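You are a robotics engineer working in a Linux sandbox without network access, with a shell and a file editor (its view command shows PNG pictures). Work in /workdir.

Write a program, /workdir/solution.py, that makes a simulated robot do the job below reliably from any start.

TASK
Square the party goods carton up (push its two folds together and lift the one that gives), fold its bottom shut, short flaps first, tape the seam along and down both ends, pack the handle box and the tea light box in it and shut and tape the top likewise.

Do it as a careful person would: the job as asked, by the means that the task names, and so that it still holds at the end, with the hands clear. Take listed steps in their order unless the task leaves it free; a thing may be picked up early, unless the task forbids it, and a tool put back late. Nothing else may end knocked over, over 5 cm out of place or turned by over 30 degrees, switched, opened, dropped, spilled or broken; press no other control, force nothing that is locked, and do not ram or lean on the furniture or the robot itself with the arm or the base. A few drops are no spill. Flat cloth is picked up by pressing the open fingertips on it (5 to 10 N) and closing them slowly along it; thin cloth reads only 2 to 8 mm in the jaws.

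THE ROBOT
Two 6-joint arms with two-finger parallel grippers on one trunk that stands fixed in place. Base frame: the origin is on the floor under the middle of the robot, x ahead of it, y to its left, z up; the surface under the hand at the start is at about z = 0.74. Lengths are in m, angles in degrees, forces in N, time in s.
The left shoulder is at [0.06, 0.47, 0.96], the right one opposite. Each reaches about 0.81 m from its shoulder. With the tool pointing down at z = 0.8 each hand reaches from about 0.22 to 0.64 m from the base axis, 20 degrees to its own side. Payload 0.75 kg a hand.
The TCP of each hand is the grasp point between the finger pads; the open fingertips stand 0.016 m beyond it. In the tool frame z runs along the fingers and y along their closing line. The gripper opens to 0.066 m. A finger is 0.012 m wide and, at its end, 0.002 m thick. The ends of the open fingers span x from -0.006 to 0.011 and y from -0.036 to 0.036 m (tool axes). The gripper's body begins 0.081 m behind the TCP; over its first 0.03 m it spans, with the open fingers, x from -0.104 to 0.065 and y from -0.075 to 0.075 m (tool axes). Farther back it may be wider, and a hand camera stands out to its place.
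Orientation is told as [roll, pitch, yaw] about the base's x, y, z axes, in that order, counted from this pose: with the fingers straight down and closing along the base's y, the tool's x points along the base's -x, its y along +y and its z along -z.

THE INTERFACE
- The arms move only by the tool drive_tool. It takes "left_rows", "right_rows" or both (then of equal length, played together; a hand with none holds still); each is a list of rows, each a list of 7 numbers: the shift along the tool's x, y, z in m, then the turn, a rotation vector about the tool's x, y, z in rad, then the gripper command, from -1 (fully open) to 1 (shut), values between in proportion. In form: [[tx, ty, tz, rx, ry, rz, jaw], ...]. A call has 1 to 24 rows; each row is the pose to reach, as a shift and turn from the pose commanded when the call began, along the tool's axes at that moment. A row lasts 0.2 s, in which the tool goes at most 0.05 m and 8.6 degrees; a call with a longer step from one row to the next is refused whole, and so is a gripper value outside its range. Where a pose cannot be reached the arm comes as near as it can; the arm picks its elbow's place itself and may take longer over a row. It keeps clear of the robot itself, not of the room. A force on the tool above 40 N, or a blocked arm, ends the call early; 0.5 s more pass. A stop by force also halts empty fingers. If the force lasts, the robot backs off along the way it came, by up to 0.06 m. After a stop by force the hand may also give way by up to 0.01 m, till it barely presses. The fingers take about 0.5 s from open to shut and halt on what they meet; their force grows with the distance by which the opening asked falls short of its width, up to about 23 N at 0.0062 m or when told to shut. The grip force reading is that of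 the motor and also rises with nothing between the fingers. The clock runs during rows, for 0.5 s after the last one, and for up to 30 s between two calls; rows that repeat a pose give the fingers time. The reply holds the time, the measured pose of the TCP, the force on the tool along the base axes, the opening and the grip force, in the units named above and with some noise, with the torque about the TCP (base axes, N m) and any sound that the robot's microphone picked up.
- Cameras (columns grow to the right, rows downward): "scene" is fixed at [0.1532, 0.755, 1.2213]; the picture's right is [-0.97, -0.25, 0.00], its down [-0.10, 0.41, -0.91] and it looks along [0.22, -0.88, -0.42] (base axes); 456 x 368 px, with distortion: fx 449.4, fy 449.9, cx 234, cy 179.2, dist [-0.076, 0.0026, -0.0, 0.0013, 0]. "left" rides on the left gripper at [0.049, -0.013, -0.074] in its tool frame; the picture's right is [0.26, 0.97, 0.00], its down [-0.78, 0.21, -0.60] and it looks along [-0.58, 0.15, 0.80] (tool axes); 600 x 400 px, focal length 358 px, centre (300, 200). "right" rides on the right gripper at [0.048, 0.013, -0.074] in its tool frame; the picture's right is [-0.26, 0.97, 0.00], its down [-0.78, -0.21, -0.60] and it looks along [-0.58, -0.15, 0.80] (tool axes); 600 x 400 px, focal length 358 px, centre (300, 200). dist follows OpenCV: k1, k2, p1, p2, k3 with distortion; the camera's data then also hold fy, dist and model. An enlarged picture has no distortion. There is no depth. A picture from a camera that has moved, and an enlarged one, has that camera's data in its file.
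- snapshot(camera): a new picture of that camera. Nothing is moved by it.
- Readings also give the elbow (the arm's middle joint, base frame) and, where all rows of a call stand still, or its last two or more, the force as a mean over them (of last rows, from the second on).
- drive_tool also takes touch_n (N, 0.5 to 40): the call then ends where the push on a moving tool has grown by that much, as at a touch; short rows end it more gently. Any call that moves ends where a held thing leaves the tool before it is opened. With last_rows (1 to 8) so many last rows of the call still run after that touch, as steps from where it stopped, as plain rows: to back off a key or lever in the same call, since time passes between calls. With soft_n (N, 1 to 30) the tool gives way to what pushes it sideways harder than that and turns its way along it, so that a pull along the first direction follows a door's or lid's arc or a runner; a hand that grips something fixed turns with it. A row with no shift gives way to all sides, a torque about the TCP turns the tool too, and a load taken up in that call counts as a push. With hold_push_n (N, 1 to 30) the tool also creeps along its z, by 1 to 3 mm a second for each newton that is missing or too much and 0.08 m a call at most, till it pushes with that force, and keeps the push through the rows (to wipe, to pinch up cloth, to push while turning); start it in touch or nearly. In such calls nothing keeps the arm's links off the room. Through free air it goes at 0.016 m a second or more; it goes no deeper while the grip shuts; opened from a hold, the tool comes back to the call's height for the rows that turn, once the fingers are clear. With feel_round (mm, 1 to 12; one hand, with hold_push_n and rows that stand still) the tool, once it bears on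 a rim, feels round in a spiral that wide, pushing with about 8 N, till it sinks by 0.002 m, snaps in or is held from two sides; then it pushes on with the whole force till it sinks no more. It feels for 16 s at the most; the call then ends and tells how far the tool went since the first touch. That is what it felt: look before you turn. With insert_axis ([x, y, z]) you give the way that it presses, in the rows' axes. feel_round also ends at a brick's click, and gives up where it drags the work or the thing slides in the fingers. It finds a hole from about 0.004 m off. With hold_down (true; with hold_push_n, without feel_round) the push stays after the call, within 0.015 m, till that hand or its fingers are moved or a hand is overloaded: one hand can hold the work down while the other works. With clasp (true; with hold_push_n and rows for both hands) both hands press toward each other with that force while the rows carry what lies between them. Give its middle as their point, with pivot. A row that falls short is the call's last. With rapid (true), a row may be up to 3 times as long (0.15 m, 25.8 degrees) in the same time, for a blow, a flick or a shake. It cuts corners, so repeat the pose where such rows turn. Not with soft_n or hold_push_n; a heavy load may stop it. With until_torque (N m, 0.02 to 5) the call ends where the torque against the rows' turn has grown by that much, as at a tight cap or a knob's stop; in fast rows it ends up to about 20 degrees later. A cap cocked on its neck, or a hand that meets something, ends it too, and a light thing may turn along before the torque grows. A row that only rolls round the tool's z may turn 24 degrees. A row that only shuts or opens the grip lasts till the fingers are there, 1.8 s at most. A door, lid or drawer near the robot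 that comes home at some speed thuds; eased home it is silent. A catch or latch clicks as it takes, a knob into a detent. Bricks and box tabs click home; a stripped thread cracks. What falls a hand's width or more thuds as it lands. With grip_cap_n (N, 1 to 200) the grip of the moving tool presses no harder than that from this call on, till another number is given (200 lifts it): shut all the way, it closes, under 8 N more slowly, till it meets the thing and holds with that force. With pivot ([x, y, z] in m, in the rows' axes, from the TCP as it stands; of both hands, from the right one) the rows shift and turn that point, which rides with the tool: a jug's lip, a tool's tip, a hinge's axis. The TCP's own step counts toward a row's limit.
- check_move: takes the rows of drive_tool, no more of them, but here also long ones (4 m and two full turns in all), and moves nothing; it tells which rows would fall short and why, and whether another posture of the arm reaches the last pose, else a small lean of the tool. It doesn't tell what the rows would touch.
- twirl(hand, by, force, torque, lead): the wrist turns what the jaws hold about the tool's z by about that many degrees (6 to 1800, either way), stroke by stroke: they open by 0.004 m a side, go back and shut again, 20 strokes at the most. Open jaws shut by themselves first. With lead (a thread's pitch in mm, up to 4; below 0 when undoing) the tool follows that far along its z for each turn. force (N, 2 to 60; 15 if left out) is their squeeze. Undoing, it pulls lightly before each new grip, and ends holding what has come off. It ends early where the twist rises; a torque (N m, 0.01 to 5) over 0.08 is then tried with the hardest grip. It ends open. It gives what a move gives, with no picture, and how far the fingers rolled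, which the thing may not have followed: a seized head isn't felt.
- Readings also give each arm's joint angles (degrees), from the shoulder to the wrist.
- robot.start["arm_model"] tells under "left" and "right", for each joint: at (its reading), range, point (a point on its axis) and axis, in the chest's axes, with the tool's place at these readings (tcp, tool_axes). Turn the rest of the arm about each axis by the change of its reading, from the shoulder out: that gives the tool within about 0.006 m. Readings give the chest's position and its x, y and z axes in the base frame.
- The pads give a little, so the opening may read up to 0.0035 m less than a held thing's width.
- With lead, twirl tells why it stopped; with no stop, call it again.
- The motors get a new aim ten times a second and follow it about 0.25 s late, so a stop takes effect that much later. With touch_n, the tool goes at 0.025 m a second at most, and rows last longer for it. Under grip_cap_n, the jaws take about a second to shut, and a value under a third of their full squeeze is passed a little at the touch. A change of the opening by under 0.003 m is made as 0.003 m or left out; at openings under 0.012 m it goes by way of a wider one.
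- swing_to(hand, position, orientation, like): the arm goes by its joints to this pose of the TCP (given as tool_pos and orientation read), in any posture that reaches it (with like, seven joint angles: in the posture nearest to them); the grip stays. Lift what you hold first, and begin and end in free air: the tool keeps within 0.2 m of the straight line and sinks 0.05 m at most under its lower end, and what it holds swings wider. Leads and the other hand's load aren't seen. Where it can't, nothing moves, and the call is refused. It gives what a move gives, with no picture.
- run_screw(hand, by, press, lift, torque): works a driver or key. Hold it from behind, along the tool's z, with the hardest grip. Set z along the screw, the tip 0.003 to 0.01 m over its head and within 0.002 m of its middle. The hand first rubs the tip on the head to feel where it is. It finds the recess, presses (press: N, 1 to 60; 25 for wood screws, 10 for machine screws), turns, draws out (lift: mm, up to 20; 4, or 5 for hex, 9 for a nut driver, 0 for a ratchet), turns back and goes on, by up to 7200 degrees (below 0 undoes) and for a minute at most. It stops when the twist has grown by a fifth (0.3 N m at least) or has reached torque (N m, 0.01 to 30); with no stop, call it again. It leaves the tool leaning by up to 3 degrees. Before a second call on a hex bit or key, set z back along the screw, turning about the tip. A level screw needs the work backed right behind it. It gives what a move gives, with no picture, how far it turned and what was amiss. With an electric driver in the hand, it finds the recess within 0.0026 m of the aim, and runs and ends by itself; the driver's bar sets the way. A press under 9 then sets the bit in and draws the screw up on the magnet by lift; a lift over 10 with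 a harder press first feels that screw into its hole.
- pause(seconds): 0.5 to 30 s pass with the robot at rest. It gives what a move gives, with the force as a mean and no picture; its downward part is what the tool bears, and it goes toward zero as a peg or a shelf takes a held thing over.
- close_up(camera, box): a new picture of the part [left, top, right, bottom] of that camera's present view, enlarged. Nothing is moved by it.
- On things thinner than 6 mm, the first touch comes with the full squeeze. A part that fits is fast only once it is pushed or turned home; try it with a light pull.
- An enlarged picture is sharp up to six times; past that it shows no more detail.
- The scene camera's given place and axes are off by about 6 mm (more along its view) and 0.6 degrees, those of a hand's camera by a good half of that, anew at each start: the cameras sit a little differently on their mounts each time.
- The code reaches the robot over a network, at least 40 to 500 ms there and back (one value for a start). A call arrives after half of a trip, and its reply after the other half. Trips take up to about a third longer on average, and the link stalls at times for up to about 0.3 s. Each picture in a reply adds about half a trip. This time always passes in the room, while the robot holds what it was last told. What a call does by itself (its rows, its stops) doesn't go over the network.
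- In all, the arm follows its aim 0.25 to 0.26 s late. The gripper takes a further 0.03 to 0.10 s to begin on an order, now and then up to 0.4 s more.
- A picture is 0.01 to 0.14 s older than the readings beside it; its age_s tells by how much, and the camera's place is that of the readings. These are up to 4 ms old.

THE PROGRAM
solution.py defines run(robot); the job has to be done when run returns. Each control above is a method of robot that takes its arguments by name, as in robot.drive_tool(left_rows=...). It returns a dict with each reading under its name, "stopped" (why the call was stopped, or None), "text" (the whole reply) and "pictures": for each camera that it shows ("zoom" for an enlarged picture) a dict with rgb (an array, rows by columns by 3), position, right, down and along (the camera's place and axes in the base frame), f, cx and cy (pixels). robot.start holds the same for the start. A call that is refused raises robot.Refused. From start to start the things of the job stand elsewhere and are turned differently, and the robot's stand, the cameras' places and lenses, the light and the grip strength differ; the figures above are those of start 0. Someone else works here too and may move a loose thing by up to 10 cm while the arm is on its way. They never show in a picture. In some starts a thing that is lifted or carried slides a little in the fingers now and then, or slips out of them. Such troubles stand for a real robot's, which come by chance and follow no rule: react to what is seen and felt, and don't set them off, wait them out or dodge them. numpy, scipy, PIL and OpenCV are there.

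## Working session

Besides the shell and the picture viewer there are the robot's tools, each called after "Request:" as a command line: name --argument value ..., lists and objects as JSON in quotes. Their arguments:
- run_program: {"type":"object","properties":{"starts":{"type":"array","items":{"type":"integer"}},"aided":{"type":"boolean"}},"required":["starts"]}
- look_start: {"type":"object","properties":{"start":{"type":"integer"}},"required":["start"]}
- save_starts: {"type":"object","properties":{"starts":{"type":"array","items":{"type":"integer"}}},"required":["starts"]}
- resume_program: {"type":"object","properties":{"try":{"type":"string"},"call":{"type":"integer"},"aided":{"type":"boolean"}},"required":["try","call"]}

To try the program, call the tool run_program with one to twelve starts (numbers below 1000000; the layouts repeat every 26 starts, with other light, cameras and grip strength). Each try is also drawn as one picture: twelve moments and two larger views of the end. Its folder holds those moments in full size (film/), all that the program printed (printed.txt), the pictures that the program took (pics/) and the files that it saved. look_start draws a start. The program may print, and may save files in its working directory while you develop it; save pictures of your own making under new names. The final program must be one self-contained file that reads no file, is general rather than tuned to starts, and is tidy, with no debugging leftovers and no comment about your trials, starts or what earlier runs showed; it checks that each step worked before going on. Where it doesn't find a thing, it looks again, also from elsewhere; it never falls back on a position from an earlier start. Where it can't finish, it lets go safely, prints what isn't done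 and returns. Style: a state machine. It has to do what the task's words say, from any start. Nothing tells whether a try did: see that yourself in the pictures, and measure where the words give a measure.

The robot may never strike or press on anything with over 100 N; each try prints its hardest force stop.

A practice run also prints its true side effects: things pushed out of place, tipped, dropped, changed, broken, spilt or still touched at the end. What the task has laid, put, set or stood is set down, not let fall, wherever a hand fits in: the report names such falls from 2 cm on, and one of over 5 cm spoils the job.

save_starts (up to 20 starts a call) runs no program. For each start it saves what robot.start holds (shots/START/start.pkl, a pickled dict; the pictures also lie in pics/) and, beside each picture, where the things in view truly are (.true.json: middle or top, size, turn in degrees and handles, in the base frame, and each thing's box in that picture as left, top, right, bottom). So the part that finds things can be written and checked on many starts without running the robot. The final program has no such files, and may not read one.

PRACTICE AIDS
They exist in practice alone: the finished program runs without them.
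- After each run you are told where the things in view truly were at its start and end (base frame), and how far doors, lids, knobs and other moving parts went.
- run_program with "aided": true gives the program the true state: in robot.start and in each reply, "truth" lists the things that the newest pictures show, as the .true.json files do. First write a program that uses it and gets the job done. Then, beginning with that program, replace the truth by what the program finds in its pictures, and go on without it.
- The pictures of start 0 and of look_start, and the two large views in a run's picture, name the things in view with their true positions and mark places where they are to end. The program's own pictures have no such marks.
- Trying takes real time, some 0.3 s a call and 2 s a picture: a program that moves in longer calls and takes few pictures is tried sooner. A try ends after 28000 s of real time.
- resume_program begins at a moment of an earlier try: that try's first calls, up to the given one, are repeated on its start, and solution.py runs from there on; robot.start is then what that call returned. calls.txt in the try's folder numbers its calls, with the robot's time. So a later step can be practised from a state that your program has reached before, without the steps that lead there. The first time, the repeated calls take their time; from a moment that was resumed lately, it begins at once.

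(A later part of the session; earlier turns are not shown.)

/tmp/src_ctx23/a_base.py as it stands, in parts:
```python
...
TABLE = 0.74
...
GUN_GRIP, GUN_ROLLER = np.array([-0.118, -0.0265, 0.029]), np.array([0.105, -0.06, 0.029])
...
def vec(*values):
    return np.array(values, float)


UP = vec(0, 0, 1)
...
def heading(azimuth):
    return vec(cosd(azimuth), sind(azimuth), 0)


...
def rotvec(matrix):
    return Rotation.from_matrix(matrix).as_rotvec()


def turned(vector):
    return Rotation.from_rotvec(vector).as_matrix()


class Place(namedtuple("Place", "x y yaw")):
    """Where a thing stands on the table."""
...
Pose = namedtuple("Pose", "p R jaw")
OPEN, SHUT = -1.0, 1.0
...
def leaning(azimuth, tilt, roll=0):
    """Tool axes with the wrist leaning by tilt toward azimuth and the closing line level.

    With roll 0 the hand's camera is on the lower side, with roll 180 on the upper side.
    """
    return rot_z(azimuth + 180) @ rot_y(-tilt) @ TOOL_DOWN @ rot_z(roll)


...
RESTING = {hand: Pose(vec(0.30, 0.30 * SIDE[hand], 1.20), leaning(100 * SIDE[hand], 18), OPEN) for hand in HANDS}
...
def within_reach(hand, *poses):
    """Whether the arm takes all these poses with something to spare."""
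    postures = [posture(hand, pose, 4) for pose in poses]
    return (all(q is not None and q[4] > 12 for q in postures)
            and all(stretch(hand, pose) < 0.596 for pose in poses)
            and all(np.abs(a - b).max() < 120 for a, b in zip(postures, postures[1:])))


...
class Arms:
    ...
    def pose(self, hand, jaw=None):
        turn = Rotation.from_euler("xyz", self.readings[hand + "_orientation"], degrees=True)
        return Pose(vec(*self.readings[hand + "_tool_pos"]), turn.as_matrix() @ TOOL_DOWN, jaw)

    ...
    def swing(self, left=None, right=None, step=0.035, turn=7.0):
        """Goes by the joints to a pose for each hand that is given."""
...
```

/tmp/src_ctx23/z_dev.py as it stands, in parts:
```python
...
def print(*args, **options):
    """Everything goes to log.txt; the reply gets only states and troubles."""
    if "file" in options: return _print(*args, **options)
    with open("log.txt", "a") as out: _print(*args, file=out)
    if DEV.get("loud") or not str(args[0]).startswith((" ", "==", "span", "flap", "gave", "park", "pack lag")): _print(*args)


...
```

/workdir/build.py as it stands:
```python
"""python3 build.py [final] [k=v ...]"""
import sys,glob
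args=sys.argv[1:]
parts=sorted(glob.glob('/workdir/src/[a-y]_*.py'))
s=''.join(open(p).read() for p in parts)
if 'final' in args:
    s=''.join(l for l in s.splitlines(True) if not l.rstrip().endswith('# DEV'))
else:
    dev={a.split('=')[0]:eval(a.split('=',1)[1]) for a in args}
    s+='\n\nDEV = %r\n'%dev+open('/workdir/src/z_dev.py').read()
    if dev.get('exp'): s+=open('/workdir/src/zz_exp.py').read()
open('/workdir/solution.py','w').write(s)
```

Request:
resume_program --try "151_start154" --call 318 --aided true

```text
start 154: the program ran to its end; ended at 706 s after 78 calls; force stops 0; side effects: none; picture: runs/153_start154/film.png
truly, at the start (base frame, m): handle box middle [0.246, 0.298, 0.759], turned -51.0 degrees; party goods carton inside top [0.275, -0.03, 0.828], turned -90.0 degrees; tea light box middle [0.484, 0.224, 0.758], turned 111.0 degrees; blue tape gun middle [0.354, -0.501, 0.769], turned 10.0 degrees; party goods carton left wall middle [0.33, 0.005, 0.749], turned to 2.0 degrees (shut 90.0, open 0.0); party goods carton left top flap middle [0.43, 0.005, 0.749], turned to 0.0 degrees (shut 90.0, open 0.0); party goods carton right top flap middle [0.43, -0.235, 0.745], turned to -0.0 degrees (shut 90.0, open 0.0); party goods carton left bottom flap middle [0.23, 0.005, 0.749], turned to 0.0 degrees (shut 90.0, open 0.0); party goods carton front top flap middle [0.434, -0.03, 0.742], turned to 0.0 degrees (shut 90.0, open 0.0); party goods carton back top flap middle [0.434, -0.2, 0.752], turned to 0.0 degrees (shut 90.0, open 0.0); party goods carton back wall middle [0.33, -0.2, 0.752], turned to 178.0 degrees (shut 90.0, open 0.0); party goods carton front bottom flap middle [0.226, -0.03, 0.742], turned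 to 0.0 degrees (shut 90.0, open 0.0); party goods carton back bottom flap middle [0.226, -0.2, 0.752], turned to 0.0 degrees (shut 90.0, open 0.0)
truly, at the end (base frame, m): party goods carton middle [0.35, -0.214, 0.802], turned 179.0 degrees; handle box middle [0.34, 0.313, 0.759], turned 1.0 degrees; party goods carton inside top [0.352, -0.127, 0.748], turned 179.0 degrees; tea light box middle [0.549, 0.312, 0.758], turned -179.0 degrees; party goods carton front top flap middle [0.35, -0.215, 0.906], turned to -2.0 degrees (shut 90.0, open 0.0); party goods carton back top flap middle [0.348, -0.044, 0.906], turned to 5.1 degrees (shut 90.0, open 0.0); party goods carton back wall middle [0.348, -0.04, 0.802], turned to 92.3 degrees (shut 90.0, open 0.0); party goods carton left top flap middle [0.471, -0.13, 0.902], turned to 0.0 degrees (shut 90.0, open 0.0); party goods carton right top flap middle [0.227, -0.125, 0.902], turned to 0.0 degrees (shut 90.0, open 0.0); party goods carton left wall middle [0.471, -0.13, 0.802], turned to 87.7 degrees (shut 90.0, open 0.0); blue tape gun middle [0.345, -0.5, 0.769], turned 10.0 degrees; party goods carton back bottom flap middle [0.347, -0.083, 0.742], turned to 90.1 degrees (shut 90.0, open 0.0); party goods carton right wall middle [0.227, -0.124, 0.802], turned to 87.7 degrees (shut 90.0, open 0.0); party goods carton front bottom flap middle [0.351, -0.171, 0.742], turned to 90.2 degrees (shut 90.0, open 0.0); party goods carton left bottom flap middle [0.428, -0.13, 0.746], turned to 89.9 degrees (shut 90.0, open 0.0); party goods carton right bottom flap middle [0.27, -0.124, 0.746], turned to 89.9 degrees (shut 90.0, open 0.0)
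truly, parts that move: party goods carton left wall turns from 90 (shut) to 0 (open) degrees: 2 at the start, 2 to 133.7 on the way, 87.7 at the end; party goods carton left top flap turns from 90 (shut) to 0 (open) degrees: 0 at the start, 0 to 0 on the way, 0 at the end; party goods carton right top flap turns from 90 (shut) to 0 (open) degrees: -0 at the start, -0 to -0 on the way, 0 at the end; party goods carton left bottom flap turns from 90 (shut) to 0 (open) degrees: 0 at the start, -0.2 to 164.3 on the way, 89.9 at the end; party goods carton front top flap turns from 90 (shut) to 0 (open) degrees: 0 at the start, -16.3 to 3.1 on the way, -2 at the end; party goods carton back top flap turns from 90 (shut) to 0 (open) degrees: 0 at the start, -1.1 to 18.3 on the way, 5.1 at the end; party goods carton back wall turns from 90 (shut) to 0 (open) degrees: 178 at the start, 46.3 to 178 on the way, 92.3 at the end; party goods carton front bottom flap turns from 90 (shut) to 0 (open) degrees: 0 at the start, -4.4 to 90.4 on the way, 90.2 at the end
start [('back top flap', 4.6), ('left wall', 87.7)] C [ 380 -100  886] -13.0 90  [ 1.1 -0.3  3.2] [ 2.   1.5 -0.6]
324 [('left wall', 87.7)] C [ 380 -100  886] -13.0 90  [ 1.5 -0.5 -3.2] [-3.  -1.2 -5. ]
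329 [('left wall', 87.7)] C [ 380 -100  886] -13.0 90  [-0.5  1.7 -6. ] [-3.3 -1.  -5.6]
   [336] standing (384 -94 166.8)err(4 5 -0.2) skew -2 short [85. 89.] long [87. 92.] | bbf=90 fbf=90 lbf=93 lw=88 rbf=92 sup 0.92 0.81 0.92
337 [('back top flap', 4.6), ('front top flap', -1.2), ('left wall', 87.7)] C [ 380 -100  886] -13.0 90  [ 2.  -1.   3.4] [ 1.2 -0.4  2.7]
342 [('back top flap', 4.6), ('front top flap', -1.2), ('left wall', 87.7)] C [ 380 -100  886] -13.0 90  [-0.3  1.2  2.7] [ 1.3 -0.3  3.5]
347 [('back top flap', 4.6), ('front top flap', -1.2), ('left wall', 87.7)] C [ 380 -100  886] -13.0 90  [-6.   4.6  3.7] [-3.8 -0.4  4.9]
352 [('back top flap', 4.5), ('front top flap', -1.1), ('left wall', 87.7)] C [ 379 -107  886] -12.0 90  [-6.8  5.7  4. ] [-3.6 -1.5  0.1]
357 [('back top flap', 6.1), ('front top flap', -2.0), ('left wall', 87.7)] C [ 388 -100  888] -11.0 91  [ 5.1 13.4  1.7] [ -8.7 -19.4   3.4]
span 0.0051
362 [('back top flap', 5.1), ('front top flap', -2.0), ('left wall', 87.7)] C [ 365 -124  899] 0.0 96 lw [ 5.7 11.9 -9.1] [ -4.5 -15.1   4. ]
367 [('back top flap', 5.1), ('front top flap', -2.0)] C [ 362 -124  974] -166.0 89 [-2.  18.6  5.1] [ -7.3 -16.1  -2.1]
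372 [('back top flap', 5.1), ('front top flap', -2.0), ('left wall', 87.8)] C [ 356 -130  824] 180.0 95  [-5.5 21.6  4. ] [ -4.9 -16.8   3.2]
377 [('back top flap', 5.1), ('front top flap', -2.0), ('left wall', 87.8)] C [ 356 -130  825] 180.0 95  [-3.3 19.1  3.6] [ -3.9 -16.9   3.1]
span 0.0033
382 [('back top flap', 5.1), ('front top flap', -2.0), ('left wall', 87.8)] C [ 356 -128  808] 179.0 94  [-5.9 22.1  8. ] [ -5.6 -17.4   5.8]
387 [('back top flap', 5.1), ('front top flap', -2.0), ('left wall', 87.7)] C [ 349 -127  802] 179.0 90  [ 4.4 -4.2 -6.8] [ 2.4  0.6 -3.4]
392 [('back top flap', 5.1), ('front top flap', -2.0), ('left wall', 87.7)] C [ 349 -127  802] 179.0 90  [ 6.8 -3.3 -4. ] [-0.8  0.3 -5.8]
```

```bash
cd /workdir && cat > /tmp/scan.py <<'E'
import re,glob,numpy as np,collections,sys
pat=re.compile(r'([lr]) \(([^)]*)\) d\(([^)]*)\) F\(([^)]*)\)')
for d in sorted(glob.glob('runs/14[05]_start*')+glob.glob('runs/151_start*')):
    hits=[];peak=[];cur=0
    for l in open(d+'/trace.txt'):
        name=l.split()[1]
        ms=pat.findall(l)
        for h,p,e,f in ms:
            e=np.array(e.split(),float); f=np.array(f.split(),float)
            if np.linalg.norm(e)>28 and np.linalg.norm(f)<14 and 'stopped' not in l: hits.append(l.split()[0]+name.split(':')[0]+':'+h+'%.0f/%.0f'%(np.linalg.norm(e),np.linalg.norm(f)))
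        if name.startswith('break_creases'):
            cur=max([cur]+[np.linalg.norm(np.array(e.split(),float)[:2]) for h,p,e,f in ms])
        elif cur: peak.append(int(cur)); cur=0
    print(d[5:],peak[:8],hits[:4],len(hits))
E
python3 /tmp/scan.py
```

```text
140_start0 [] [] 0
140_start1 [] [] 0
140_start2 [] [] 0
140_start4 [] [] 0
140_start5 [] [] 0
140_start6 [] [] 0
140_start7 [] [] 0
140_start8 [] [] 0
145_start130 [14, 18] ['[273]up_far_wall:r34/9', '[282]up_far_wall:r31/13', '[284]up_far_wall:r31/9', '[299]watch_from_left:l39/11'] 15
145_start132 [24, 23] ['[172]crease_short_flaps:l28/10', '[208]break_creases:l28/13'] 2
145_start133 [17, 16] ['[350]take:r32/6', '[351]take:r30/13', '[352]take:r31/13', '[389]up_far_wall:r32/13'] 9
145_start134 [12, 14, 10, 14] ['[382]take:r32/9', '[473]take:r31/10', '[507]up_far_wall:r28/11', '[559]up_near_wall:r31/12'] 8
145_start135 [14, 14, 8, 14] ['[269]up_far_wall:r28/14', '[323]up_near_wall:r28/10', '[324]up_near_wall:r29/12', '[325]up_near_wall:r29/11'] 12
145_start136 [16, 26, 14, 18] [] 0
145_start139 [26, 14, 8, 17] ['[256]break_creases:l30/4', '[305]up_far_wall:r31/12', '[368]up_near_wall:r30/11', '[369]up_near_wall:r29/10'] 13
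145_start140 [20, 17, 11, 13] ['[442]rise:l31/5', '[522]break_creases:l30/5', '[638]up_near_wall:r30/13', '[639]up_near_wall:r30/12'] 5
145_start141 [13, 16, 8, 11] ['[367]roll:l39/12', '[368]roll:l36/13', '[489]crease_short_flaps:r28/10'] 3
145_start142 [21, 14, 10, 17] ['[935]up_near_wall:r30/13', '[936]up_near_wall:r30/12', '[937]up_near_wall:r31/11'] 3
145_start145 [19, 15, 9, 15] ['[66]pick:l28/6', '[91]drag:l30/6', '[92]drag:l30/4', '[183]crease_short_flaps:l29/12'] 17
145_start147 [12, 13, 12, 13] ['[128]roll:l31/14', '[211]break_creases:l29/5', '[268]up_far_wall:r34/13', '[270]up_far_wall:r33/11'] 11
151_start148 [16, 22, 11, 20] ['[272]up_far_wall:r28/10', '[333]up_near_wall:r28/10', '[368]roll:l36/9', '[369]roll:l31/12'] 4
151_start149 [15, 19, 10, 15] ['[60]roll:l52/14', '[101]crease_short_flaps:l28/9', '[297]roll:l42/11', '[298]roll:l42/13'] 4
151_start150 [30, 12] ['[162]crease_short_flaps:r29/9', '[163]crease_short_flaps:r28/12'] 2
151_start151 [34, 32, 21, 9, 15] ['[78]drag:l28/5', '[144]break_creases:l29/11', '[146]break_creases:l29/13', '[148]break_creases:l28/5'] 18
151_start152 [12, 15, 9, 15] ['[118]roll:l29/13', '[346]roll:l47/11', '[347]roll:l42/13', '[472]crease_short_flaps:r29/12'] 16
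151_start153 [20, 27, 8, 14] ['[185]break_creases:l30/12', '[186]break_creases:l33/14', '[294]up_near_wall:r28/11', '[295]up_near_wall:r28/12'] 10
151_start154 [15, 18, 82, 79, 155, 172, 97, 95] ['[234]up_far_wall:r32/11', '[240]up_far_wall:r28/13', '[290]up_near_wall:r31/12', '[291]up_near_wall:r31/12'] 120
151_start155 [20, 6, 13, 10, 14] ['[219]crease_short_flaps:r28/9', '[258]break_creases:l28/4', '[366]take:r28/10', '[384]up_far_wall:r30/10'] 16
151_start157 [14, 22, 12, 19] ['[614]crease_short_flaps:r29/13', '[656]break_creases:l29/5', '[692]take:r28/10', '[778]up_near_wall:r28/13'] 7
151_start158 [27, 26, 7, 12] ['[198]break_creases:l29/11', '[478]crease_short_flaps:r28/10', '[630]up_near_wall:r28/12', '[632]up_near_wall:r29/12'] 5
151_start159 [13, 25, 9, 15] ['[114]raise_fold:l28/10', '[323]up_near_wall:r31/12', '[324]up_near_wall:r30/13', '[325]up_near_wall:r31/12'] 5
151_start163 [18, 24, 8, 12] ['[90]roll:l29/14', '[126]crease_short_flaps:r29/12', '[198]roll:l36/9', '[200]roll:l42/11'] 17
```

```bash
cd /workdir && cat src/e_gun.py | sed -n 1,200p; awk '/top take_gun/{f=1} f' runs/151_start152/log.txt | cut -c1-230 | head -42
```

```text
# ---------------------------------------------------------------------------- handling the tape gun

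GUN_NOSE = 0.235
ROLLER_IN_HAND = vec(0.088, 0.036, 0.21)
NEAR_LEAN = 57
LEFT_HAND_AT, LAST_START = -0.041, -0.076
LOOSE_GRIP, LIGHT_GRIP = 5, 10


def hanging(yaw, tilt=10, skew=25):
    """The hand over the middle of the table, with the gun hanging from it as if it had been picked up at yaw."""
    return Pose(vec(0.42, -0.50, 1.08), leaning(yaw - 90, tilt, -90) @ rot_y(-skew), SHUT)


LEAST_YAW, TAPING_YAW = 17, 257
SKEWED = hanging(TAPING_YAW, 20, 32)
RAISED = SKEWED._replace(p=vec(0.39, -0.39, 1.21))
OPEN_TABLE = vec(0.42, -0.52, 0)


def leaning_in(point, axes, rise, jaw):
    """A hand at point, drawn back by rise; far out it leans toward the open table, for its reach and the walls."""
    inward = (OPEN_TABLE - point) * (1, 1, 0)
    tilt = np.interp(np.linalg.norm(inward), (0.15, 0.33), (0, 28))
    axes = turned(math.radians(tilt) * np.cross(UP, unit(inward))) @ axes
    return Pose(point + 0.018 * abs(axes[2, 1]) * UP - rise * axes[:, 2], axes, jaw)


def in_the_open(home, yaw):
    """A place for the gun where it can turn all the way round."""
    return Place(OPEN_TABLE[0], float(np.clip(home.y, -0.55, -0.47)), yaw)


def holds_gun(arms):
    return 0.018 < arms.width("right") < 0.03


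def check_gun(arms):
    if not holds_gun(arms):
        raise Dropped("the tape gun is not in the hand")


class GunWork:
    """The moves that the right hand makes with the tape gun."""

    def __init__(self, arms, eyes):
        self.arms, self.eyes = arms, eyes
        self.lying = None

    @staticmethod
    def on_arc(gun, angle, rise=0.0, jaw=SHUT, roll=180):
        """The hand at the handle of the gun, tipped up by angle about its nose and turned if the wrist needs it."""
        handle = gun.point(*GUN_GRIP)
        yaw = max(gun.yaw, azimuth_of(handle - SHOULDER["right"]) + 9)
        along = GUN_NOSE * (1 - cosd(angle)) - GUN_GRIP[2] * sind(angle)
        z = GUN_NOSE * sind(angle) + GUN_GRIP[2] * cosd(angle)
        return Pose(Place(*handle[:2], yaw).point(along, 0, TABLE + z + rise), leaning(yaw + 180, angle / 3, roll), jaw)

    def upright(self, gun, rise, jaw=OPEN):
        return self.on_arc(gun, 0, rise, jaw)

    @staticmethod
    def sliding_grasp(gun):
        """The way for the hand to take a lying gun's handle close to the roll, wherever it is."""
        for roll in (0, 180):
            def grasp(place, rise, jaw=OPEN, roll=roll):
                point = place.point(-0.1, GUN_GRIP[1], TABLE + GUN_GRIP[2])
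                return leaning_in(point, leaning(place.yaw + 180, 0, roll), rise, jaw)

            if within_reach("right", *(grasp(gun._replace(yaw=gun.yaw + doubt), rise)
                                       for doubt in (-8, 8) for rise in (0, 0.16))):
                return grasp
        raise Trouble("the tape gun is out of reach")

    def hover(self, gun, side, grasp):
        """Looks at the lying gun from just over its handle; returns where it lies and the correction of the aim."""
        arms = self.arms
        arms.swing(right=grasp(gun, 0.16))
        for _ in range(4):
            arms.move(right=grasp(gun, 0.09))
            trim = arms.settle(right=grasp(gun, 0.09))["right"]
            before, gun = gun, self.eyes.gun_below(gun, side)
            if before.distance(gun) < 0.015:
                break
        return gun, trim

    def grip_handle(self, gun, trim, grasp):
        arms = self.arms
        arms.move(right=[shifted(grasp(gun, rise), trim) for rise in (0.05, 0.002)], step=0.015)
        arms.grip("right", SHUT, hold=6, grip_cap_n=LOOSE_GRIP)
        check_gun(arms)

    def take(self, gun, trim):
        """Lifts the handle, so that the gun swings down in the loose grip, and then the whole gun."""
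        arms = self.arms
        self.grip_handle(gun, trim, self.upright)
        self.lying = gun
        arms.move(right=[shifted(self.on_arc(gun, angle, 0.006), trim) for angle in range(5, 51, 5)],
                  step=0.015, hold=0)
        arms.grip("right", SHUT, grip_cap_n=200)
        arms.move(right=shifted(self.on_arc(gun, 60, 0.07), vec(-0.03, 0, 0)), step=0.02, turn=4)
        check_gun(arms)

    def put_back(self, gun, roller=ROLLER_IN_HAND, steep=58, roll=180):
        """Sets the gun's nose on the table and lowers the handle; roller tells how far it hangs out of the hand."""
        arms = self.arms
        slide = np.clip(math.hypot(roller[0], roller[2]) - (GUN_ROLLER - GUN_GRIP)[0], -0.03, 0.03)
        gun = Place(*gun.point(-slide)[:2], gun.yaw)
        arms.move(right=shifted(self.on_arc(gun, steep, 0.07, roll=roll), vec(-0.03, 0, 0)), step=0.025, turn=5)
        check_gun(arms)
        arms.move(right=self.on_arc(gun, steep, roll=roll), step=0.015, hold=0)
        arms.move(right=[self.on_arc(gun, angle, 0.002 if angle else -0.002, roll=roll)
                         for angle in np.linspace(steep, 0, 10)[1:]], step=0.015, hold=2, grip_cap_n=LIGHT_GRIP)
        self.let_go()

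    def let_go(self):
        self.arms.grip("right", OPEN, grip_cap_n=200)
        self.lying, hand = None, self.arms.command["right"]
        self.arms.move(right=drawn_in("right", shifted(hand, -0.14 * hand.R[:, 2])), step=0.025)

    def lay_down(self):
        """Lays a gun that the hand has just lifted where it was taken."""
        lying, self.lying = self.lying, None
        if lying and holds_gun(self.arms):
            self.put_back(lying)

    def slide(self, gun, trim, grasp, goal):
        """Slides the lying gun toward goal by its handle, as far as the wrist allows; it turns in the open."""
        goal = goal._replace(yaw=gun.yaw + wrap(goal.yaw - gun.yaw))
        stops = [gun, *[in_the_open(goal, end.yaw) for end in (gun, goal) if abs(goal.yaw - gun.yaw) > 30], goal]
        path = [shifted(grasp(gun, 0.002, SHUT), trim)]
        for (start, end), share in itertools.product(zip(stops, stops[1:]), np.linspace(0, 1, 13)[1:]):
            pose = shifted(grasp(start.toward(end, share), 0.002, SHUT), trim / 2)
            if len(path) > 1 and not within_reach("right", path[-1], pose):
                break
            path.append(pose)
        self.grip_handle(gun, trim, grasp)
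        self.arms.grip("right", SHUT, grip_cap_n=200)
        self.arms.move(right=path, step=0.012, turn=4)
        self.let_go()

    def tip_over(self, gun):
        """Pushes a gun that stands on its edge at the top of its roll, so that it comes to lie with the hub up."""
        for roll in (90, -90):
            path = [leaning_in(gun.point(0.01, across, TABLE + 0.1), leaning(gun.yaw, 0, roll), rise, OPEN)
                    for across, rise in ((0.085, 0.14), (0.085, 0), (-0.035, 0), (0.02, 0.14))]
            if within_reach("right", *path):
                self.arms.swing(right=path[0])
                self.arms.move(right=path[1:], step=0.012)
                return
        raise Trouble("the tape gun is out of reach")

    def turn_over(self, gun, trim):
        """Lifts a gun that lies with its hub down and lays it down the other way."""
        self.take(gun, trim)
        self.put_back(gun._replace(yaw=gun.yaw % 360 - 180), steep=74, roll=0)

    def turn(self, start, end):
        """Turns the gun between two yaws while it hangs plumb, so that its weight stays steady in the fingers."""
        yaws = np.linspace(max(start, LEAST_YAW), max(end, LEAST_YAW), 2 + int(abs(end - start) / 20))
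        self.arms.move(right=[hanging(yaw) for yaw in yaws], step=0.025, turn=5)

    def carry_out(self, gun):
        """Takes the gun toward the carton and lets it swing plumb under the skewed hand."""
        self.turn(gun.yaw, TAPING_YAW)
        self.arms.move(right=SKEWED, turn=5)
        self.arms.grip("right", SHUT, hold=4, grip_cap_n=LIGHT_GRIP)
        self.arms.grip("right", SHUT, grip_cap_n=200)
        self.arms.move(right=RAISED, step=0.025)

    def carry_back(self, gun):
        if self.arms.pose("right").p[1] > SKEWED.p[1] + 0.05:
            self.arms.move(right=RAISED, step=0.025, turn=5)
        self.turn(TAPING_YAW, gun.yaw)


class Taping:
    """One run of the held gun up the far wall, along the seam and down the near wall.

    A stage is the roller's aim along the seam, its height over the top, and the lean of the gun toward the near end.
    The tape is heard to rip off its roll as it sticks, some three times on the way over a wall.
    """

    def __init__(self, arms, eyes, carton, end, rips):
        self.arms, self.eyes, self.carton, self.end, self.rips = arms, eyes, carton, end, rips
        self.roller, self.trim, self.drift = ROLLER_IN_HAND, np.zeros(3), np.zeros(2)
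        self.along = self.first = self.depth = self.wall_at = self.edge_at = 0.0
        self.part, self.misses = "far", 0

    def pose(self, along, z, lean):
        """The hand's pose that has the gun hanging in the seam's plane at a stage."""
        skew = math.degrees(math.atan2(self.roller[0], self.roller[2]))
        offset = math.degrees(math.asin(unit(self.roller)[1]))
        aim = self.carton.point(*(vec(along, 0, TOP[self.end] + z) + self.trim))
        for more in range(16):
            axes = leaning(self.carton.yaw, lean + offset + more, -90) @ rot_y(-skew)
            pose = Pose(aim - axes @ self.roller, axes, SHUT)
            if stretch("right", pose) < 0.596:
== [532] top take_gun t=930
   [535] gun side 0 (471 -671 21.2) sup 0.79
   [540] gun_below (468 -665 18.0) sup 0.93 0.93
   !! ('stopped in row 16 (right hand): the held thing left the tool',) [('take_gun', 2209), ('carry_out', 1728), ('turn', 1724), ('drive', 316)]
take_gun: stopped in row 16 (right hand): the held thing left the tool
== [546] top recover t=966
   left [ 0.3252 -0.0865  0.8831] [70.0, 42.7, 0.0, 63.5, -22.2, 51.8, 43.6] [-3.0, 6.2, 3.3] 0.0661
   right [ 0.4223 -0.4981  1.0737] [1.2, 17.7, 0.0, 67.9, -11.8, 119.5, 128.4] [-4.4, -0.2, -1.9] 0.0
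== [550] top check_gun_home t=976
   [553] gun side 0 (255 -402 -79.3) sup 0.54 0.74 0.81
   [556] gun side 0 (246 -399 -80.0) sup 0.55 0.76 0.79
== [556] top fetch_gun t=986
   [559] gun_below (237 -396 -81.4) sup 0.67 0.65
   !! ("right hand out of reach, approached as far as the arm can: row 3 (row 3: the arm would meet the robot's body",) [('fetch_gun', 2271), ('slide', 1700), ('grip_handle', 1652), ('drive', 316)]
fetch_gun: right hand out of reach, approached as far as the arm can: row 3 (row 3: the arm would meet the robot's body
== [560] top recover t=996
   left [ 0.3252 -0.0863  0.8827] [69.8, 42.3, 0.0, 64.1, -21.5, 50.9, 43.1] [0.5, 0.4, 13.6] 0.0661
   right [ 0.2179 -0.3218  0.8303] [22.4, 1.4, 0.0, 144.1, 30.5, 49.5, 80.3] [1.7, -0.9, 4.3] 0.0658
== [568] top check_gun_home t=1011
   [572] gun side 0 (248 -394 -79.5) sup 0.45 0.80 0.84
== [572] top fetch_gun t=1017
   [577] gun_below (237 -397 -81.4) sup 0.70 0.68
   !! ("right hand out of reach, approached as far as the arm can: row 3 (row 3: the arm would meet the robot's body",) [('fetch_gun', 2271), ('slide', 1700), ('grip_handle', 1652), ('drive', 316)]
fetch_gun: right hand out of reach, approached as far as the arm can: row 3 (row 3: the arm would meet the robot's body
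== [578] top recover t=1029
   left [ 0.3251 -0.0863  0.8827] [69.8, 42.3, 0.0, 64.1, -21.5, 50.9, 43.1] [2.2, -1.7, 13.1] 0.0661
   right [ 0.2179 -0.3169  0.8278] [23.1, 2.2, 0.0, 144.0, 31.8, 48.7, 79.9] [1.0, -0.2, 3.5] 0.0658
== [586] top check_gun_home t=1044
   [590] gun side 0 (248 -394 -79.5) sup 0.51 0.81 0.84
== [590] top fetch_gun t=1051
   [594] gun_below (237 -397 -81.3) sup 0.61 0.60
   !! ("right hand out of reach, approached as far as the arm can: row 3 (row 3: the arm would meet the robot's body",) [('fetch_gun', 2271), ('slide', 1700), ('grip_handle', 1652), ('drive', 316)]
fetch_gun: right hand out of reach, approached as far as the arm can: row 3 (row 3: the arm would meet the robot's body
== [595] top recover t=1062
   left [ 0.325  -0.0862  0.8827] [69.8, 42.3, 0.0, 64.2, -21.5, 50.9, 43.1] [1.4, -1.5, 13.6] 0.0661
   right [ 0.218  -0.3187  0.8324] [22.8, 1.1, 0.0, 143.9, 31.0, 49.7, 80.0] [0.5, 0.6, 3.3] 0.0658
== [603] top check_gun_home t=1077
   [607] gun side 0 (247 -394 -79.5) sup 0.51 0.79 0.83
== [607] top fetch_gun t=1083
   [610] gun_below (237 -396 -81.4) sup 0.67 0.66
   !! ("right hand out of reach, approached as far as the arm can: row 3 (row 3: the arm would meet the robot's body",) [('fetch_gun', 2271), ('slide', 1700), ('grip_handle', 1652), ('drive', 316)]
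fetch_gun: right hand out of reach, approached as far as the arm can: row 3 (row 3: the arm would meet the robot's body
```

```bash
cd /workdir && cat > src/zz_exp.py <<'E'


def experiment(job):
    arms = job.arms
    arms.swing(right=RESTING["right"])
    def check(poses):
        p, axes, _ = arms.command["right"]
        rows = [[float(v) for v in (*((pose.p - p) @ axes), *rotvec(axes.T @ pose.R), pose.jaw)] for pose in poses]
        return arms.robot.check_move(right_rows=rows)
    gun = Place(0.237, -0.397, -81.4)
    point = gun.point(-0.1, GUN_GRIP[1], TABLE + GUN_GRIP[2])
    print("point", point)
    first = True
    for roll in (0, 180):
        for az, tilt in ((0, 0), (-45, 25), (0, 25), (50, 15), (50, 28), (90, 25)):
            axes = turned(math.radians(tilt) * np.cross(UP, heading(az))) @ leaning(gun.yaw + 180, 0, roll)
            poses = [Pose(point - rise * axes[:, 2], axes, OPEN) for rise in (0.16, 0)]
            r = check(poses)
            if first: print({k: v for k, v in r.items() if k != "pictures"}); first = False
            print("roll", roll, az, tilt, within_reach("right", *poses), r["text"][:260])
E
python3 build.py exp=1 loud=1
```

```text
(no output)
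```

Request:
run_program --starts '[152]' --aided true

```text
start 152: the program ran to its end; ended at 5 s after 13 calls; force stops 0; side effects: none; picture: runs/154_start152/film.png
truly, at the start (base frame, m): handle box middle [0.278, 0.023, 0.759], turned -6.0 degrees; party goods carton inside top [0.332, -0.295, 0.828], turned -93.0 degrees; tea light box middle [0.404, -0.06, 0.758], turned 87.0 degrees; small bucket middle [0.41, 0.544, 0.794], turned -102.0 degrees; small bucket middle [0.425, 0.712, 0.794], turned -76.0 degrees; cord end middle [0.237, 0.473, 0.746], turned 180.0 degrees; party goods carton back bottom flap middle [0.275, -0.463, 0.752], turned to 0.0 degrees (shut 90.0, open 0.0); party goods carton front bottom flap middle [0.283, -0.293, 0.742], turned to 0.0 degrees (shut 90.0, open 0.0); party goods carton left bottom flap middle [0.288, -0.258, 0.749], turned to 0.0 degrees (shut 90.0, open 0.0); party goods carton back wall middle [0.379, -0.467, 0.752], turned to 178.0 degrees (shut 90.0, open 0.0); party goods carton left wall middle [0.388, -0.262, 0.749], turned to 2.0 degrees (shut 90.0, open 0.0); small bucket middle [0.415, 0.88, 0.794], turned -86.0 degrees; party goods carton back top flap middle [0.482, -0.472, 0.752], turned to 0.0 degrees (shut 90.0, open 0.0); party goods carton front top flap middle [0.49, -0.302, 0.742], turned to 0.0 degrees (shut 90.0, open 0.0); party goods carton left top flap middle [0.488, -0.267, 0.749], turned to 0.0 degrees (shut 90.0, open 0.0)
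truly, at the end (base frame, m): handle box middle [0.278, 0.023, 0.759], turned -6.0 degrees; party goods carton inside top [0.332, -0.295, 0.828], turned -93.0 degrees; tea light box middle [0.404, -0.06, 0.758], turned 87.0 degrees; small bucket middle [0.41, 0.544, 0.794], turned -102.0 degrees; small bucket middle [0.425, 0.712, 0.794], turned -76.0 degrees; cord end middle [0.237, 0.473, 0.746], turned 180.0 degrees; cord end middle [0.191, 0.473, 0.746], turned 0.0 degrees; small bucket middle [0.415, 0.88, 0.794], turned -86.0 degrees
truly, parts that move: party goods carton back bottom flap turns from 90 (shut) to 0 (open) degrees: 0 at the start, 0 to 0 on the way, 0 at the end; party goods carton front bottom flap turns from 90 (shut) to 0 (open) degrees: 0 at the start, 0 to 0 on the way, 0 at the end; party goods carton left bottom flap turns from 90 (shut) to 0 (open) degrees: 0 at the start, 0 to 0 on the way, 0 at the end; party goods carton back wall turns from 90 (shut) to 0 (open) degrees: 178 at the start, 178 to 178 on the way, 178 at the end; party goods carton left wall turns from 90 (shut) to 0 (open) degrees: 2 at the start, 2 to 2 on the way, 2 at the end; party goods carton back top flap turns from 90 (shut) to 0 (open) degrees: 0 at the start, 0 to 0 on the way, 0 at the end; party goods carton front top flap turns from 90 (shut) to 0 (open) degrees: 0 at the start, 0 to 0 on the way, 0 at the end; party goods carton left top flap turns from 90 (shut) to 0 (open) degrees: 0 at the start, 0 to 0 on the way, 0 at the end
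top_z': [0.74, 0.847]}, {'name': 'cord end', 'centre': [0.237, 0.473, 0.746], 'size': [0.013, 0.013, 0.027], 'yaw': 180.0, 'tilt': 90, 'foot_top_z': [0.739, 0.753]}, {'name': 'small bucket', 'centre': [0.415, 0.88, 0.794], 'size': [0.118, 0.12, 0.107], 'yaw': -86.0, 'tilt': 0, 'foot_top_z': [0.74, 0.847]}]}
roll 0 0 0 True right hand would fall short: row 2 (row 2: the arm would meet the robot's body; short by 0.082 m and 0.0 degrees; no clear posture reaches the last pose from here)
roll 0 -45 25 True right hand would fall short: row 2 (row 2: the arm would meet the robot's body; short by 0.063 m and 0.0 degrees; no clear posture reaches the last pose from here)
roll 0 0 25 True right hand would fall short: row 2 (row 2: the arm would meet the robot's body; short by 0.046 m and 0.0 degrees; no clear posture reaches the last pose from here)
roll 0 50 15 True right hand would fall short: row 2 (row 2: the arm would meet the robot's body; short by 0.078 m and 0.0 degrees; no clear posture reaches the last pose from here)
roll 0 50 28 True right hand would fall short: row 2 (row 2: the arm would meet the robot's body; short by 0.064 m and 0.0 degrees; no clear posture reaches the last pose from here)
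roll 0 90 25 True right hand would fall short: row 2 (row 2: the arm would meet the robot's body; short by 0.09 m and 0.0 degrees; no clear posture reaches the last pose from here)
roll 180 0 0 True right hand would fall short: row 2 (row 2: the arm would meet the robot's body; short by 0.083 m and 0.0 degrees; no clear posture reaches the last pose from here)
roll 180 -45 25 True right hand would fall short: row 2 (row 2: the arm would meet the robot's body; short by 0.062 m and 0.0 degrees; no clear posture reaches the last pose from here)
roll 180 0 25 True right hand would fall short: row 2 (row 2: the arm would meet the robot's body; short by 0.042 m and 0.0 degrees; no clear posture reaches the last pose from here)
roll 180 50 15 True right hand would fall short: row 2 (row 2: the arm would meet the robot's body; short by 0.078 m and 0.0 degrees; no clear posture reaches the last pose from here)
roll 180 50 28 True right hand would fall short: row 2 (row 2: the arm would meet the robot's body; short by 0.061 m and 0.0 degrees; no clear posture reaches the last pose from here)
roll 180 90 25 True right hand would fall short: row 2 (row 2: the arm would meet the robot's body; short by 0.089 m and 0.0 degrees; no clear posture reaches the last pose from here)
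```

```bash
cd /workdir && cat > src/zz_exp.py <<'E'


def experiment(job):
    arms = job.arms
    arms.swing(right=RESTING["right"])
    def check(poses):
        p, axes, _ = arms.command["right"]
        rows = [[float(v) for v in (*((pose.p - p) @ axes), *rotvec(axes.T @ pose.R), pose.jaw)] for pose in poses]
        return arms.robot.check_move(right_rows=rows)["text"]
    said = set()
    for z, tilt in ((0.77, 0), (0.80, 25)):
        for y in np.arange(-0.75, -0.04, 0.07):
            line = ""
            for x in np.arange(0.14, 0.31, 0.02):
                axes = leaning(0, tilt, 90)
                poses = [Pose(vec(x, y, z) - rise * axes[:, 2], axes, OPEN) for rise in (0.16, 0)]
                text = check(poses)
                mark = "B" if "body" in text else "x" if "fall short" in text else "."
                if mark not in said: said.add(mark); print(text[:200])
                line += mark + ("" if within_reach("right", *poses) else "!") + " "
            print("z %.2f y %.2f" % (z, y), line)
E
python3 build.py exp=1 loud=1; sed -n 200,381p src/e_gun.py
```

```text
            if stretch("right", pose) < 0.596:
                break
        return pose

    def read(self):
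        """Where the arm's readings put the roller, in the carton's frame."""
        hand = self.arms.pose("right")
        return self.carton.local(hand.p + hand.R @ self.roller - TOP[self.end] * UP)

    def where(self):
        return self.read()[:2] + self.drift

    def go(self, along, z, lean):
        """Goes to a stage and returns the torque that pries the gun up."""
        self.arms.move(right=self.pose(along, z, lean), step=0.01)
        self.rips[self.part] += "rip" in self.arms.listen()
        check_gun(self.arms)
        return self.arms.torque("right") @ heading(self.carton.yaw + 90)

    def line_up(self):
        """Brings the roller over the far end of the seam and measures where it is in the hand."""
        arms, hover = self.arms, vec(-0.165, 0, 0.032)
        arms.move(right=self.pose(-0.15, 0.06, 25), step=0.025, turn=5)
        for swing in (0, 12, -12, 0, 24, -24):
            arms.move(right=self.pose(hover[0], hover[2], 15), step=0.015, hold=2)
            check_gun(arms)
            hand, lag, before = arms.pose("right"), hover + self.trim - self.read(), self.roller
            try:
                seen = self.eyes.roller(self.carton, self.end, self.roller)
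            except Unseen:
                self.roller, self.trim = rot_y(swing) @ ROLLER_IN_HAND, 0.01 * UP
                continue
            self.roller, self.trim = (seen - hand.p) @ hand.R, lag * (0.5, 1, 0.5)
            change = hand.R @ (self.roller - before) @ rot_z(self.carton.yaw)
            if np.linalg.norm(change / (0.025, 0.012, 0.018)) < 1:
                self.roller = 0.7 * self.roller + 0.3 * before
                return
        raise Trouble("the roller is not found over the seam")

    def watch(self, find):
        """Learns from the left hand's picture how far the roller has drifted from the readings."""
        try:
            seen = find(self.carton, self.end, self.where()[0])
        except Unseen:
            self.misses += 1
            if self.misses > 2:
                raise
            return
        self.drift, self.misses = self.drift + np.clip(seen - self.where(), (-0.012, -0.03), (0.012, 0.03)), 0
        if abs(self.drift[1]) > 0.05:
            raise Trouble("the gun has slipped in the hand")

    def wall(self, part, roll):
        """Rolls over a wall, and again to either side till the tape was heard to stick there."""
        self.part = part
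        for shift in (0, 0.011, -0.011, 0.022, -0.022):
            roll(shift)
            if self.rips[part] >= 3 or (self.rips[part] == 2 and shift < 0):
                break

    def up_far_wall(self, shift):
        """Rolls up the wall and on till the roller is felt to pass its edge, which tells the top's height.

        Down the wall the gun has to hang plumb, or its plate is in the way. The wrist has play, so the
        roller only presses once the hand aims well into the carton, and then the arm gives sideways.
        """
        wall = -HALF_LENGTH - ROLLER_RADIUS

        def on_wall(carton, end, along):
            return vec(along, self.eyes.roller_ahead(carton, end, wall)[1])

        self.go(wall - 0.03, 0.025, 11)
        self.go(wall - 0.02, -0.054, 3)
        self.watch(self.eyes.roller_ahead)
        free, self.along = self.trim[1] + shift - self.where()[1], wall + 0.034
        self.trim[1] = free - 0.013
        for z, lean in ((-0.054, -5), (-0.038, -3), (-0.022, 0), (-0.009, 3)):
            for _ in range(4):
                torque = self.go(self.along, z, lean)
                self.watch(on_wall)
                off = self.where()[1] - shift
                self.trim[1] -= np.clip(0.8 * off, -0.012, 0.012)
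                self.along = min(self.along + np.clip(0.012 * (0.95 - torque), -0.008, 0.008), wall + 0.08)
                if torque > 0.55 and abs(off) < 0.008:
                    break
        self.wall_at = self.read()[0]
        for z in np.arange(0.001, 0.052, 0.007):
            if self.go(self.along, z, 6 + 200 * z) < 0.1 and self.along - self.read()[0] < 0.012:
                self.trim[1], self.edge_at = free - shift, self.read()[2]
                return
        raise Trouble("the roller does not pass the far wall's edge")

    def over_far_edge(self):
        """Tapes the first of the seam, as far as the left hand leaves room."""
        self.part, self.depth = "top", 0.004
        self.trim[2] += np.clip(0.6 * (self.edge_at - ROLLER_RADIUS - 0.001), -0.008, 0.008)
        self.first = float(np.clip(self.wall_at + 0.005, -0.115, LAST_START))
        self.go(self.first, ROLLER_RADIUS + 0.008, 12)
        self.watch(self.eyes.roller_ahead)
        self.set_down(self.first)
        self.roll_till(lambda: self.along >= LEFT_HAND_AT, self.eyes.roller_ahead, LEFT_HAND_AT)
        self.drift[0] = -0.022

    def on_top(self):
        lean = float(np.interp(self.along, (-0.08, -0.04, 0.1), (17, 19, NEAR_LEAN)))
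        return self.along, np.interp(lean, (19, 40, NEAR_LEAN), (-0.008, -0.024, -0.027)) - self.depth, lean

    def set_down(self, along):
        """Lifts the roller, which does not shift sideways while it presses, and sets it down on the seam."""
        self.along, off = along, self.where()[1]
        lean = self.on_top()[2]
        self.go(along, ROLLER_RADIUS + 0.01, lean)
        self.trim[1] -= off
        self.go(along, ROLLER_RADIUS + 0.008, lean)
        self.go(along + 0.016, ROLLER_RADIUS - 0.008, lean)
        self.along += 0.03

    def roll_till(self, arrived, find=None, limit=0.2):
        """Rolls along the top, with the torque showing a firm press and the roller on the seam."""
        for _ in range(24):
            self.along = min(self.along, limit)
            stage = self.on_top()
            torque = self.go(*stage)
            self.depth += np.clip(0.012 * (0.6 + 0.006 * stage[2] - torque), -0.006, 0.006)
            self.depth = float(np.clip(self.depth, -0.006, 0.03))
            if find:
                self.watch(find)
            lag, _, lift = self.read() - vec(self.along, 0, stage[1])
            if lag < -0.036 or (torque > 0.45 and lift < 0.008 and self.along < -0.05):
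                self.first = min(self.first + 0.012, LAST_START)
                self.set_down(min(max(self.first, self.along - 0.03), limit - 0.03))
            elif abs(self.where()[1]) > 0.01:
                self.set_down(max(self.first, self.along - 0.05))
            else:
                self.trim[1] -= 0.5 * self.where()[1]
                if torque > 0.25 and arrived():
                    return
                self.along += 0.017 * (torque > 0.25)
        raise Trouble("the roller does not get along the seam")

    def roll_to(self, goal, find=None):
        self.along += 0.017
        self.roll_till(lambda: self.where()[0] > goal, find)

    def off_near_edge(self):
        """Rolls on till the gun drops off the near edge, which draws the tape down the wall."""
        for _ in range(10):
            self.along += 0.008
            if self.go(*self.on_top()) < -0.1:
                return
        raise Trouble("the roller does not come to the carton's near edge")

    def up_near_wall(self, shift):
        """Presses the tape on low down, gently so that the carton stays, and rolls up and off the wall."""
        self.go(self.along, -0.02, NEAR_LEAN)
        self.trim[1] -= self.where()[1] - 0.008 - shift
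        for along in self.along - np.arange(0.014, 0.1, 0.007):
            self.go(along, -0.02, NEAR_LEAN)
            if self.read()[0] - along > 0.011:
                break
        else:
            raise Trouble("the roller does not meet the near wall")
        wall = self.read()[0]
        for z in (-0.02, -0.034, *np.arange(-0.016, 0.05, 0.012)):
            torque = self.go(wall - 0.021, z, NEAR_LEAN)
            if z > 0 and (self.rips["near"] >= 3 or torque > -0.7):
                break
        self.along = wall + 0.03
        self.go(self.along, z, NEAR_LEAN)

    def cut(self):
        """Draws the gun away till the tape breaks on its blade."""
        self.go(0.19, 0.07, 46)
        self.arms.move(right=self.pose(0.05, 0.1, 36), step=0.025, turn=5)

    def withdraw(self):
        """Takes the gun off the carton from wherever it is."""
        hand, (along, _, z) = self.arms.pose("right", SHUT), self.read()
        aside = shifted(hand, (z < 0.01) * math.copysign(0.03, along) * heading(self.carton.yaw))
        path = [drawn_in("right", pose) for pose in (aside, shifted(aside, max(0, 0.07 - z) * UP))]
        path = [pose for pose in path if posture("right", pose) is not None]
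        self.arms.move(right=path + [RAISED], step=0.015, turn=5)
```

Request:
run_program --starts '[152]' --aided true

```text
start 152: the program ran to its end; ended at 33 s after 199 calls; force stops 0; side effects: none; picture: runs/155_start152/film.png
truly, at the start (base frame, m): handle box middle [0.278, 0.023, 0.759], turned -6.0 degrees; party goods carton inside top [0.332, -0.295, 0.828], turned -93.0 degrees; tea light box middle [0.404, -0.06, 0.758], turned 87.0 degrees; small bucket middle [0.41, 0.544, 0.794], turned -102.0 degrees; small bucket middle [0.425, 0.712, 0.794], turned -76.0 degrees; cord end middle [0.237, 0.473, 0.746], turned 180.0 degrees; party goods carton back bottom flap middle [0.275, -0.463, 0.752], turned to 0.0 degrees (shut 90.0, open 0.0); party goods carton front bottom flap middle [0.283, -0.293, 0.742], turned to 0.0 degrees (shut 90.0, open 0.0); party goods carton left bottom flap middle [0.288, -0.258, 0.749], turned to 0.0 degrees (shut 90.0, open 0.0); party goods carton back wall middle [0.379, -0.467, 0.752], turned to 178.0 degrees (shut 90.0, open 0.0); party goods carton left wall middle [0.388, -0.262, 0.749], turned to 2.0 degrees (shut 90.0, open 0.0); small bucket middle [0.415, 0.88, 0.794], turned -86.0 degrees; party goods carton back top flap middle [0.482, -0.472, 0.752], turned to 0.0 degrees (shut 90.0, open 0.0); party goods carton front top flap middle [0.49, -0.302, 0.742], turned to 0.0 degrees (shut 90.0, open 0.0); party goods carton left top flap middle [0.488, -0.267, 0.749], turned to 0.0 degrees (shut 90.0, open 0.0)
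truly, at the end (base frame, m): handle box middle [0.278, 0.023, 0.759], turned -6.0 degrees; party goods carton inside top [0.332, -0.295, 0.828], turned -93.0 degrees; tea light box middle [0.404, -0.06, 0.758], turned 87.0 degrees; small bucket middle [0.41, 0.544, 0.794], turned -102.0 degrees; small bucket middle [0.425, 0.712, 0.794], turned -76.0 degrees; cord end middle [0.237, 0.473, 0.746], turned 180.0 degrees; cord end middle [0.191, 0.473, 0.746], turned 0.0 degrees; small bucket middle [0.415, 0.88, 0.794], turned -86.0 degrees
truly, parts that move: party goods carton back bottom flap turns from 90 (shut) to 0 (open) degrees: 0 at the start, 0 to 0 on the way, 0 at the end; party goods carton front bottom flap turns from 90 (shut) to 0 (open) degrees: 0 at the start, 0 to 0 on the way, 0 at the end; party goods carton left bottom flap turns from 90 (shut) to 0 (open) degrees: 0 at the start, 0 to 0 on the way, 0 at the end; party goods carton back wall turns from 90 (shut) to 0 (open) degrees: 178 at the start, 178 to 178 on the way, 178 at the end; party goods carton left wall turns from 90 (shut) to 0 (open) degrees: 2 at the start, 2 to 2 on the way, 2 at the end; party goods carton back top flap turns from 90 (shut) to 0 (open) degrees: 0 at the start, 0 to 0 on the way, 0 at the end; party goods carton front top flap turns from 90 (shut) to 0 (open) degrees: 0 at the start, 0 to 0 on the way, 0 at the end; party goods carton left top flap turns from 90 (shut) to 0 (open) degrees: 0 at the start, 0 to 0 on the way, 0 at the end
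every row is in reach
z 0.77 y -0.75 . . . . . . . . . 
z 0.77 y -0.68 . . . . . . . . . 
right hand would fall short: row 2 (row 2: the arm would meet the robot's body; short by 0.072 m and 0.0 degrees; no clear posture reaches the last pose from here)
z 0.77 y -0.61 B B B B B . . . . 
z 0.77 y -0.54 B B B B B . . . . 
z 0.77 y -0.47 B! B! B B B B . . . 
z 0.77 y -0.40 B B B B B . . . . 
z 0.77 y -0.33 B B B B B . . . . 
z 0.77 y -0.26 B B B B B . . . . 
z 0.77 y -0.19 B B B B B . . . . 
z 0.77 y -0.12 B B B B B . . . . 
z 0.77 y -0.05 B B B B B . . . . 
z 0.80 y -0.75 . . . . . . . . . 
z 0.80 y -0.68 . . . . . . . . . 
z 0.80 y -0.61 B B B B . . . . . 
z 0.80 y -0.54 B B B B . . . . . 
z 0.80 y -0.47 B B B B . . . . . 
z 0.80 y -0.40 B B B B . . . . . 
z 0.80 y -0.33 B B B B . . . . . 
z 0.80 y -0.26 B B B B . . . . . 
z 0.80 y -0.19 B B B B . . . . . 
z 0.80 y -0.12 B B B B . . . . . 
z 0.80 y -0.05 B B B B . . . . .!
```

```bash
cd /workdir && for s in 153 157 163 151 155; do echo "=== $s"; grep -n -B3 -A4 '!!' runs/151_start$s/log.txt | cut -c1-170 | grep -v "^--" | sed 's/^[0-9]*[-:]//' | grep -v "^[a-z_]*: " | head -24; done
```

```text
=== 153
      seam -2 0.0 0.19
   [271] roller_on_top (26 0) sup 0.75 0.76 0.71
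== [279] bottom tape_near_end t=474
   !! ("right hand out of reach, approached as far as the arm can: row 5 (row 5: the arm would meet the robot's body",) [('tape_near_end', 2235), ('cut', 1933), ('go',
== [299] bottom recover t=497
   left [ 0.3827 -0.0756  0.9656] [51.0, 50.6, 0.0, 34.1, 28.4, 77.5, 119.4] [0.1, 0.5, 18.1] 0.0659
   right [ 0.0202 -0.0225  1.1499] [115.4, 31.4, 0.0, 46.7, -63.3, 119.3, 10.5] [8.4, -14.3, -10.6] 0.0226
=== 157
   [276] roller_ahead (-65 -1) sup 
      band 1.24
   [278] roller_ahead (-59 -1) sup 
   !! ('the tape has not stuck on the seam',) [('tape_far_end', 2220)]
== [278] bottom recover t=458
   left [ 0.2916 -0.104   0.9607] [73.8, 39.6, 0.0, 54.3, -20.4, 62.9, 42.0] [0.3, 1.1, 17.1] 0.0659
   right [ 0.3399 -0.1269  1.1715] [58.1, -2.8, 0.0, 79.1, -17.2, 72.0, -25.5] [4.6, 4.6, 8.0] 0.023
   [476] box_below h(358 218 -0.0) sup 0.96 0.06
   [482] box_below h(361 217 0.8) sup 0.96 0.96
   [488] box_below h(368 218 1.4) sup 0.96 0.96
   !! ('stopped in row 7 (left hand): the held thing left the tool',) [('pack', 2315), ('pick', 1463), ('drive', 316)]
== [492] top recover t=848
   left [0.3525 0.2191 0.8611] [47.5, 11.2, 0.0, 118.1, -20.1, 42.6, 63.1] [-2.3, 0.3, -0.2] 0.0
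   right [ 0.2541 -0.3511  1.1553] [19.9, -28.0, 0.0, 99.5, 13.4, 100.3, -56.8] [1.2, -1.0, 0.0] 0.0659
=== 163
   [167] standing (357 -143 165.1) skew -3 short [ 73. 103.] long [33. 14.] |  sup 0.79 0.89 0.81 0.79
== [167] bottom fold_long_flaps t=289
   [185] standing (341 -192 174.0) skew -0 short [87. 86.] long [88. 89.] |  sup 0.91 0.89 0.91
   !! ('the carton has slid away under the hands',) [('fold_long_flaps', 2189)]
== [185] bottom recover t=324
   left [ 0.2744 -0.1228  0.9689] [76.1, 44.2, 0.0, 44.2, -20.6, 69.4, 44.7] [1.6, -0.4, 14.7] 0.0659
   right [ 0.2493 -0.4465  1.2289] [-9.9, -24.0, 0.0, 81.2, 19.2, 122.0, -79.7] [-0.2, 0.6, -4.4] 0.0659
=== 151
== [225] bottom turn_for_taping t=346
   [229] standing (351 -135 169.3) skew -2 short [85. 84.] long [27. 20.] |  sup 0.87 0.87 0.82 0.87
== [229] bottom fold_long_flaps t=351
   !! ('stopped in row 5 (left hand): the force on the tool passed its limit at 40 N (the readings are from after the stop)',) [('fold_long_flaps', 2187), ('shut_long_
== [242] bottom recover t=378
   left [ 0.2768 -0.118   0.9938] [76.8, 43.3, 0.0, 42.0, -23.7, 72.7, 49.0] [-1.0, 5.0, 3.7] 0.0654
   right [ 0.3787 -0.1872  0.9548] [26.7, 2.5, 0.0, 119.3, 54.5, 42.3, -89.9] [0.9, 0.2, 0.4] 0.0657
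=== 155
== [76] bottom square_up t=106
span 0.0136
gave 0.0074989884614918845
   !! ('stopped in row 11 (right hand): the held thing left the tool',) [('square_up', 2104), ('raise_fold', 1130), ('drive', 316)]
== [95] bottom recover t=143
   left [0.338  0.1632 1.0023] [38.0, -0.6, 0.0, 106.6, 25.0, 56.9, 31.9] [0.3, -0.1, 0.1] 0.0
   right [ 0.3844 -0.4246  0.8504] [-9.1, 13.8, 0.0, 121.7, 34.4, 58.4, -35.7] [-1.9, -0.3, -0.9] 0.024
   [307] roller UNSEEN sup 0.51 0.49 0.29
   [309] roller UNSEEN sup 0.35 0.32 0.11
   [311] roller UNSEEN sup 0.45 0.56 0.32
   !! ('the roller is not found over the seam',) [('tape_far_end', 2216), ('line_up', 1798)]
== [311] bottom recover t=500
   left [ 0.2894 -0.1049  0.9638] [74.0, 39.9, 0.0, 53.0, -20.1, 64.3, 43.7] [-1.7, 3.5, 20.1] 0.0656
   right [ 0.4707 -0.1632  1.1876] [29.2, 4.8, 0.0, 72.1, 22.8, 60.7, -59.9] [11.2, 6.8, 2.9] 0.0216
```

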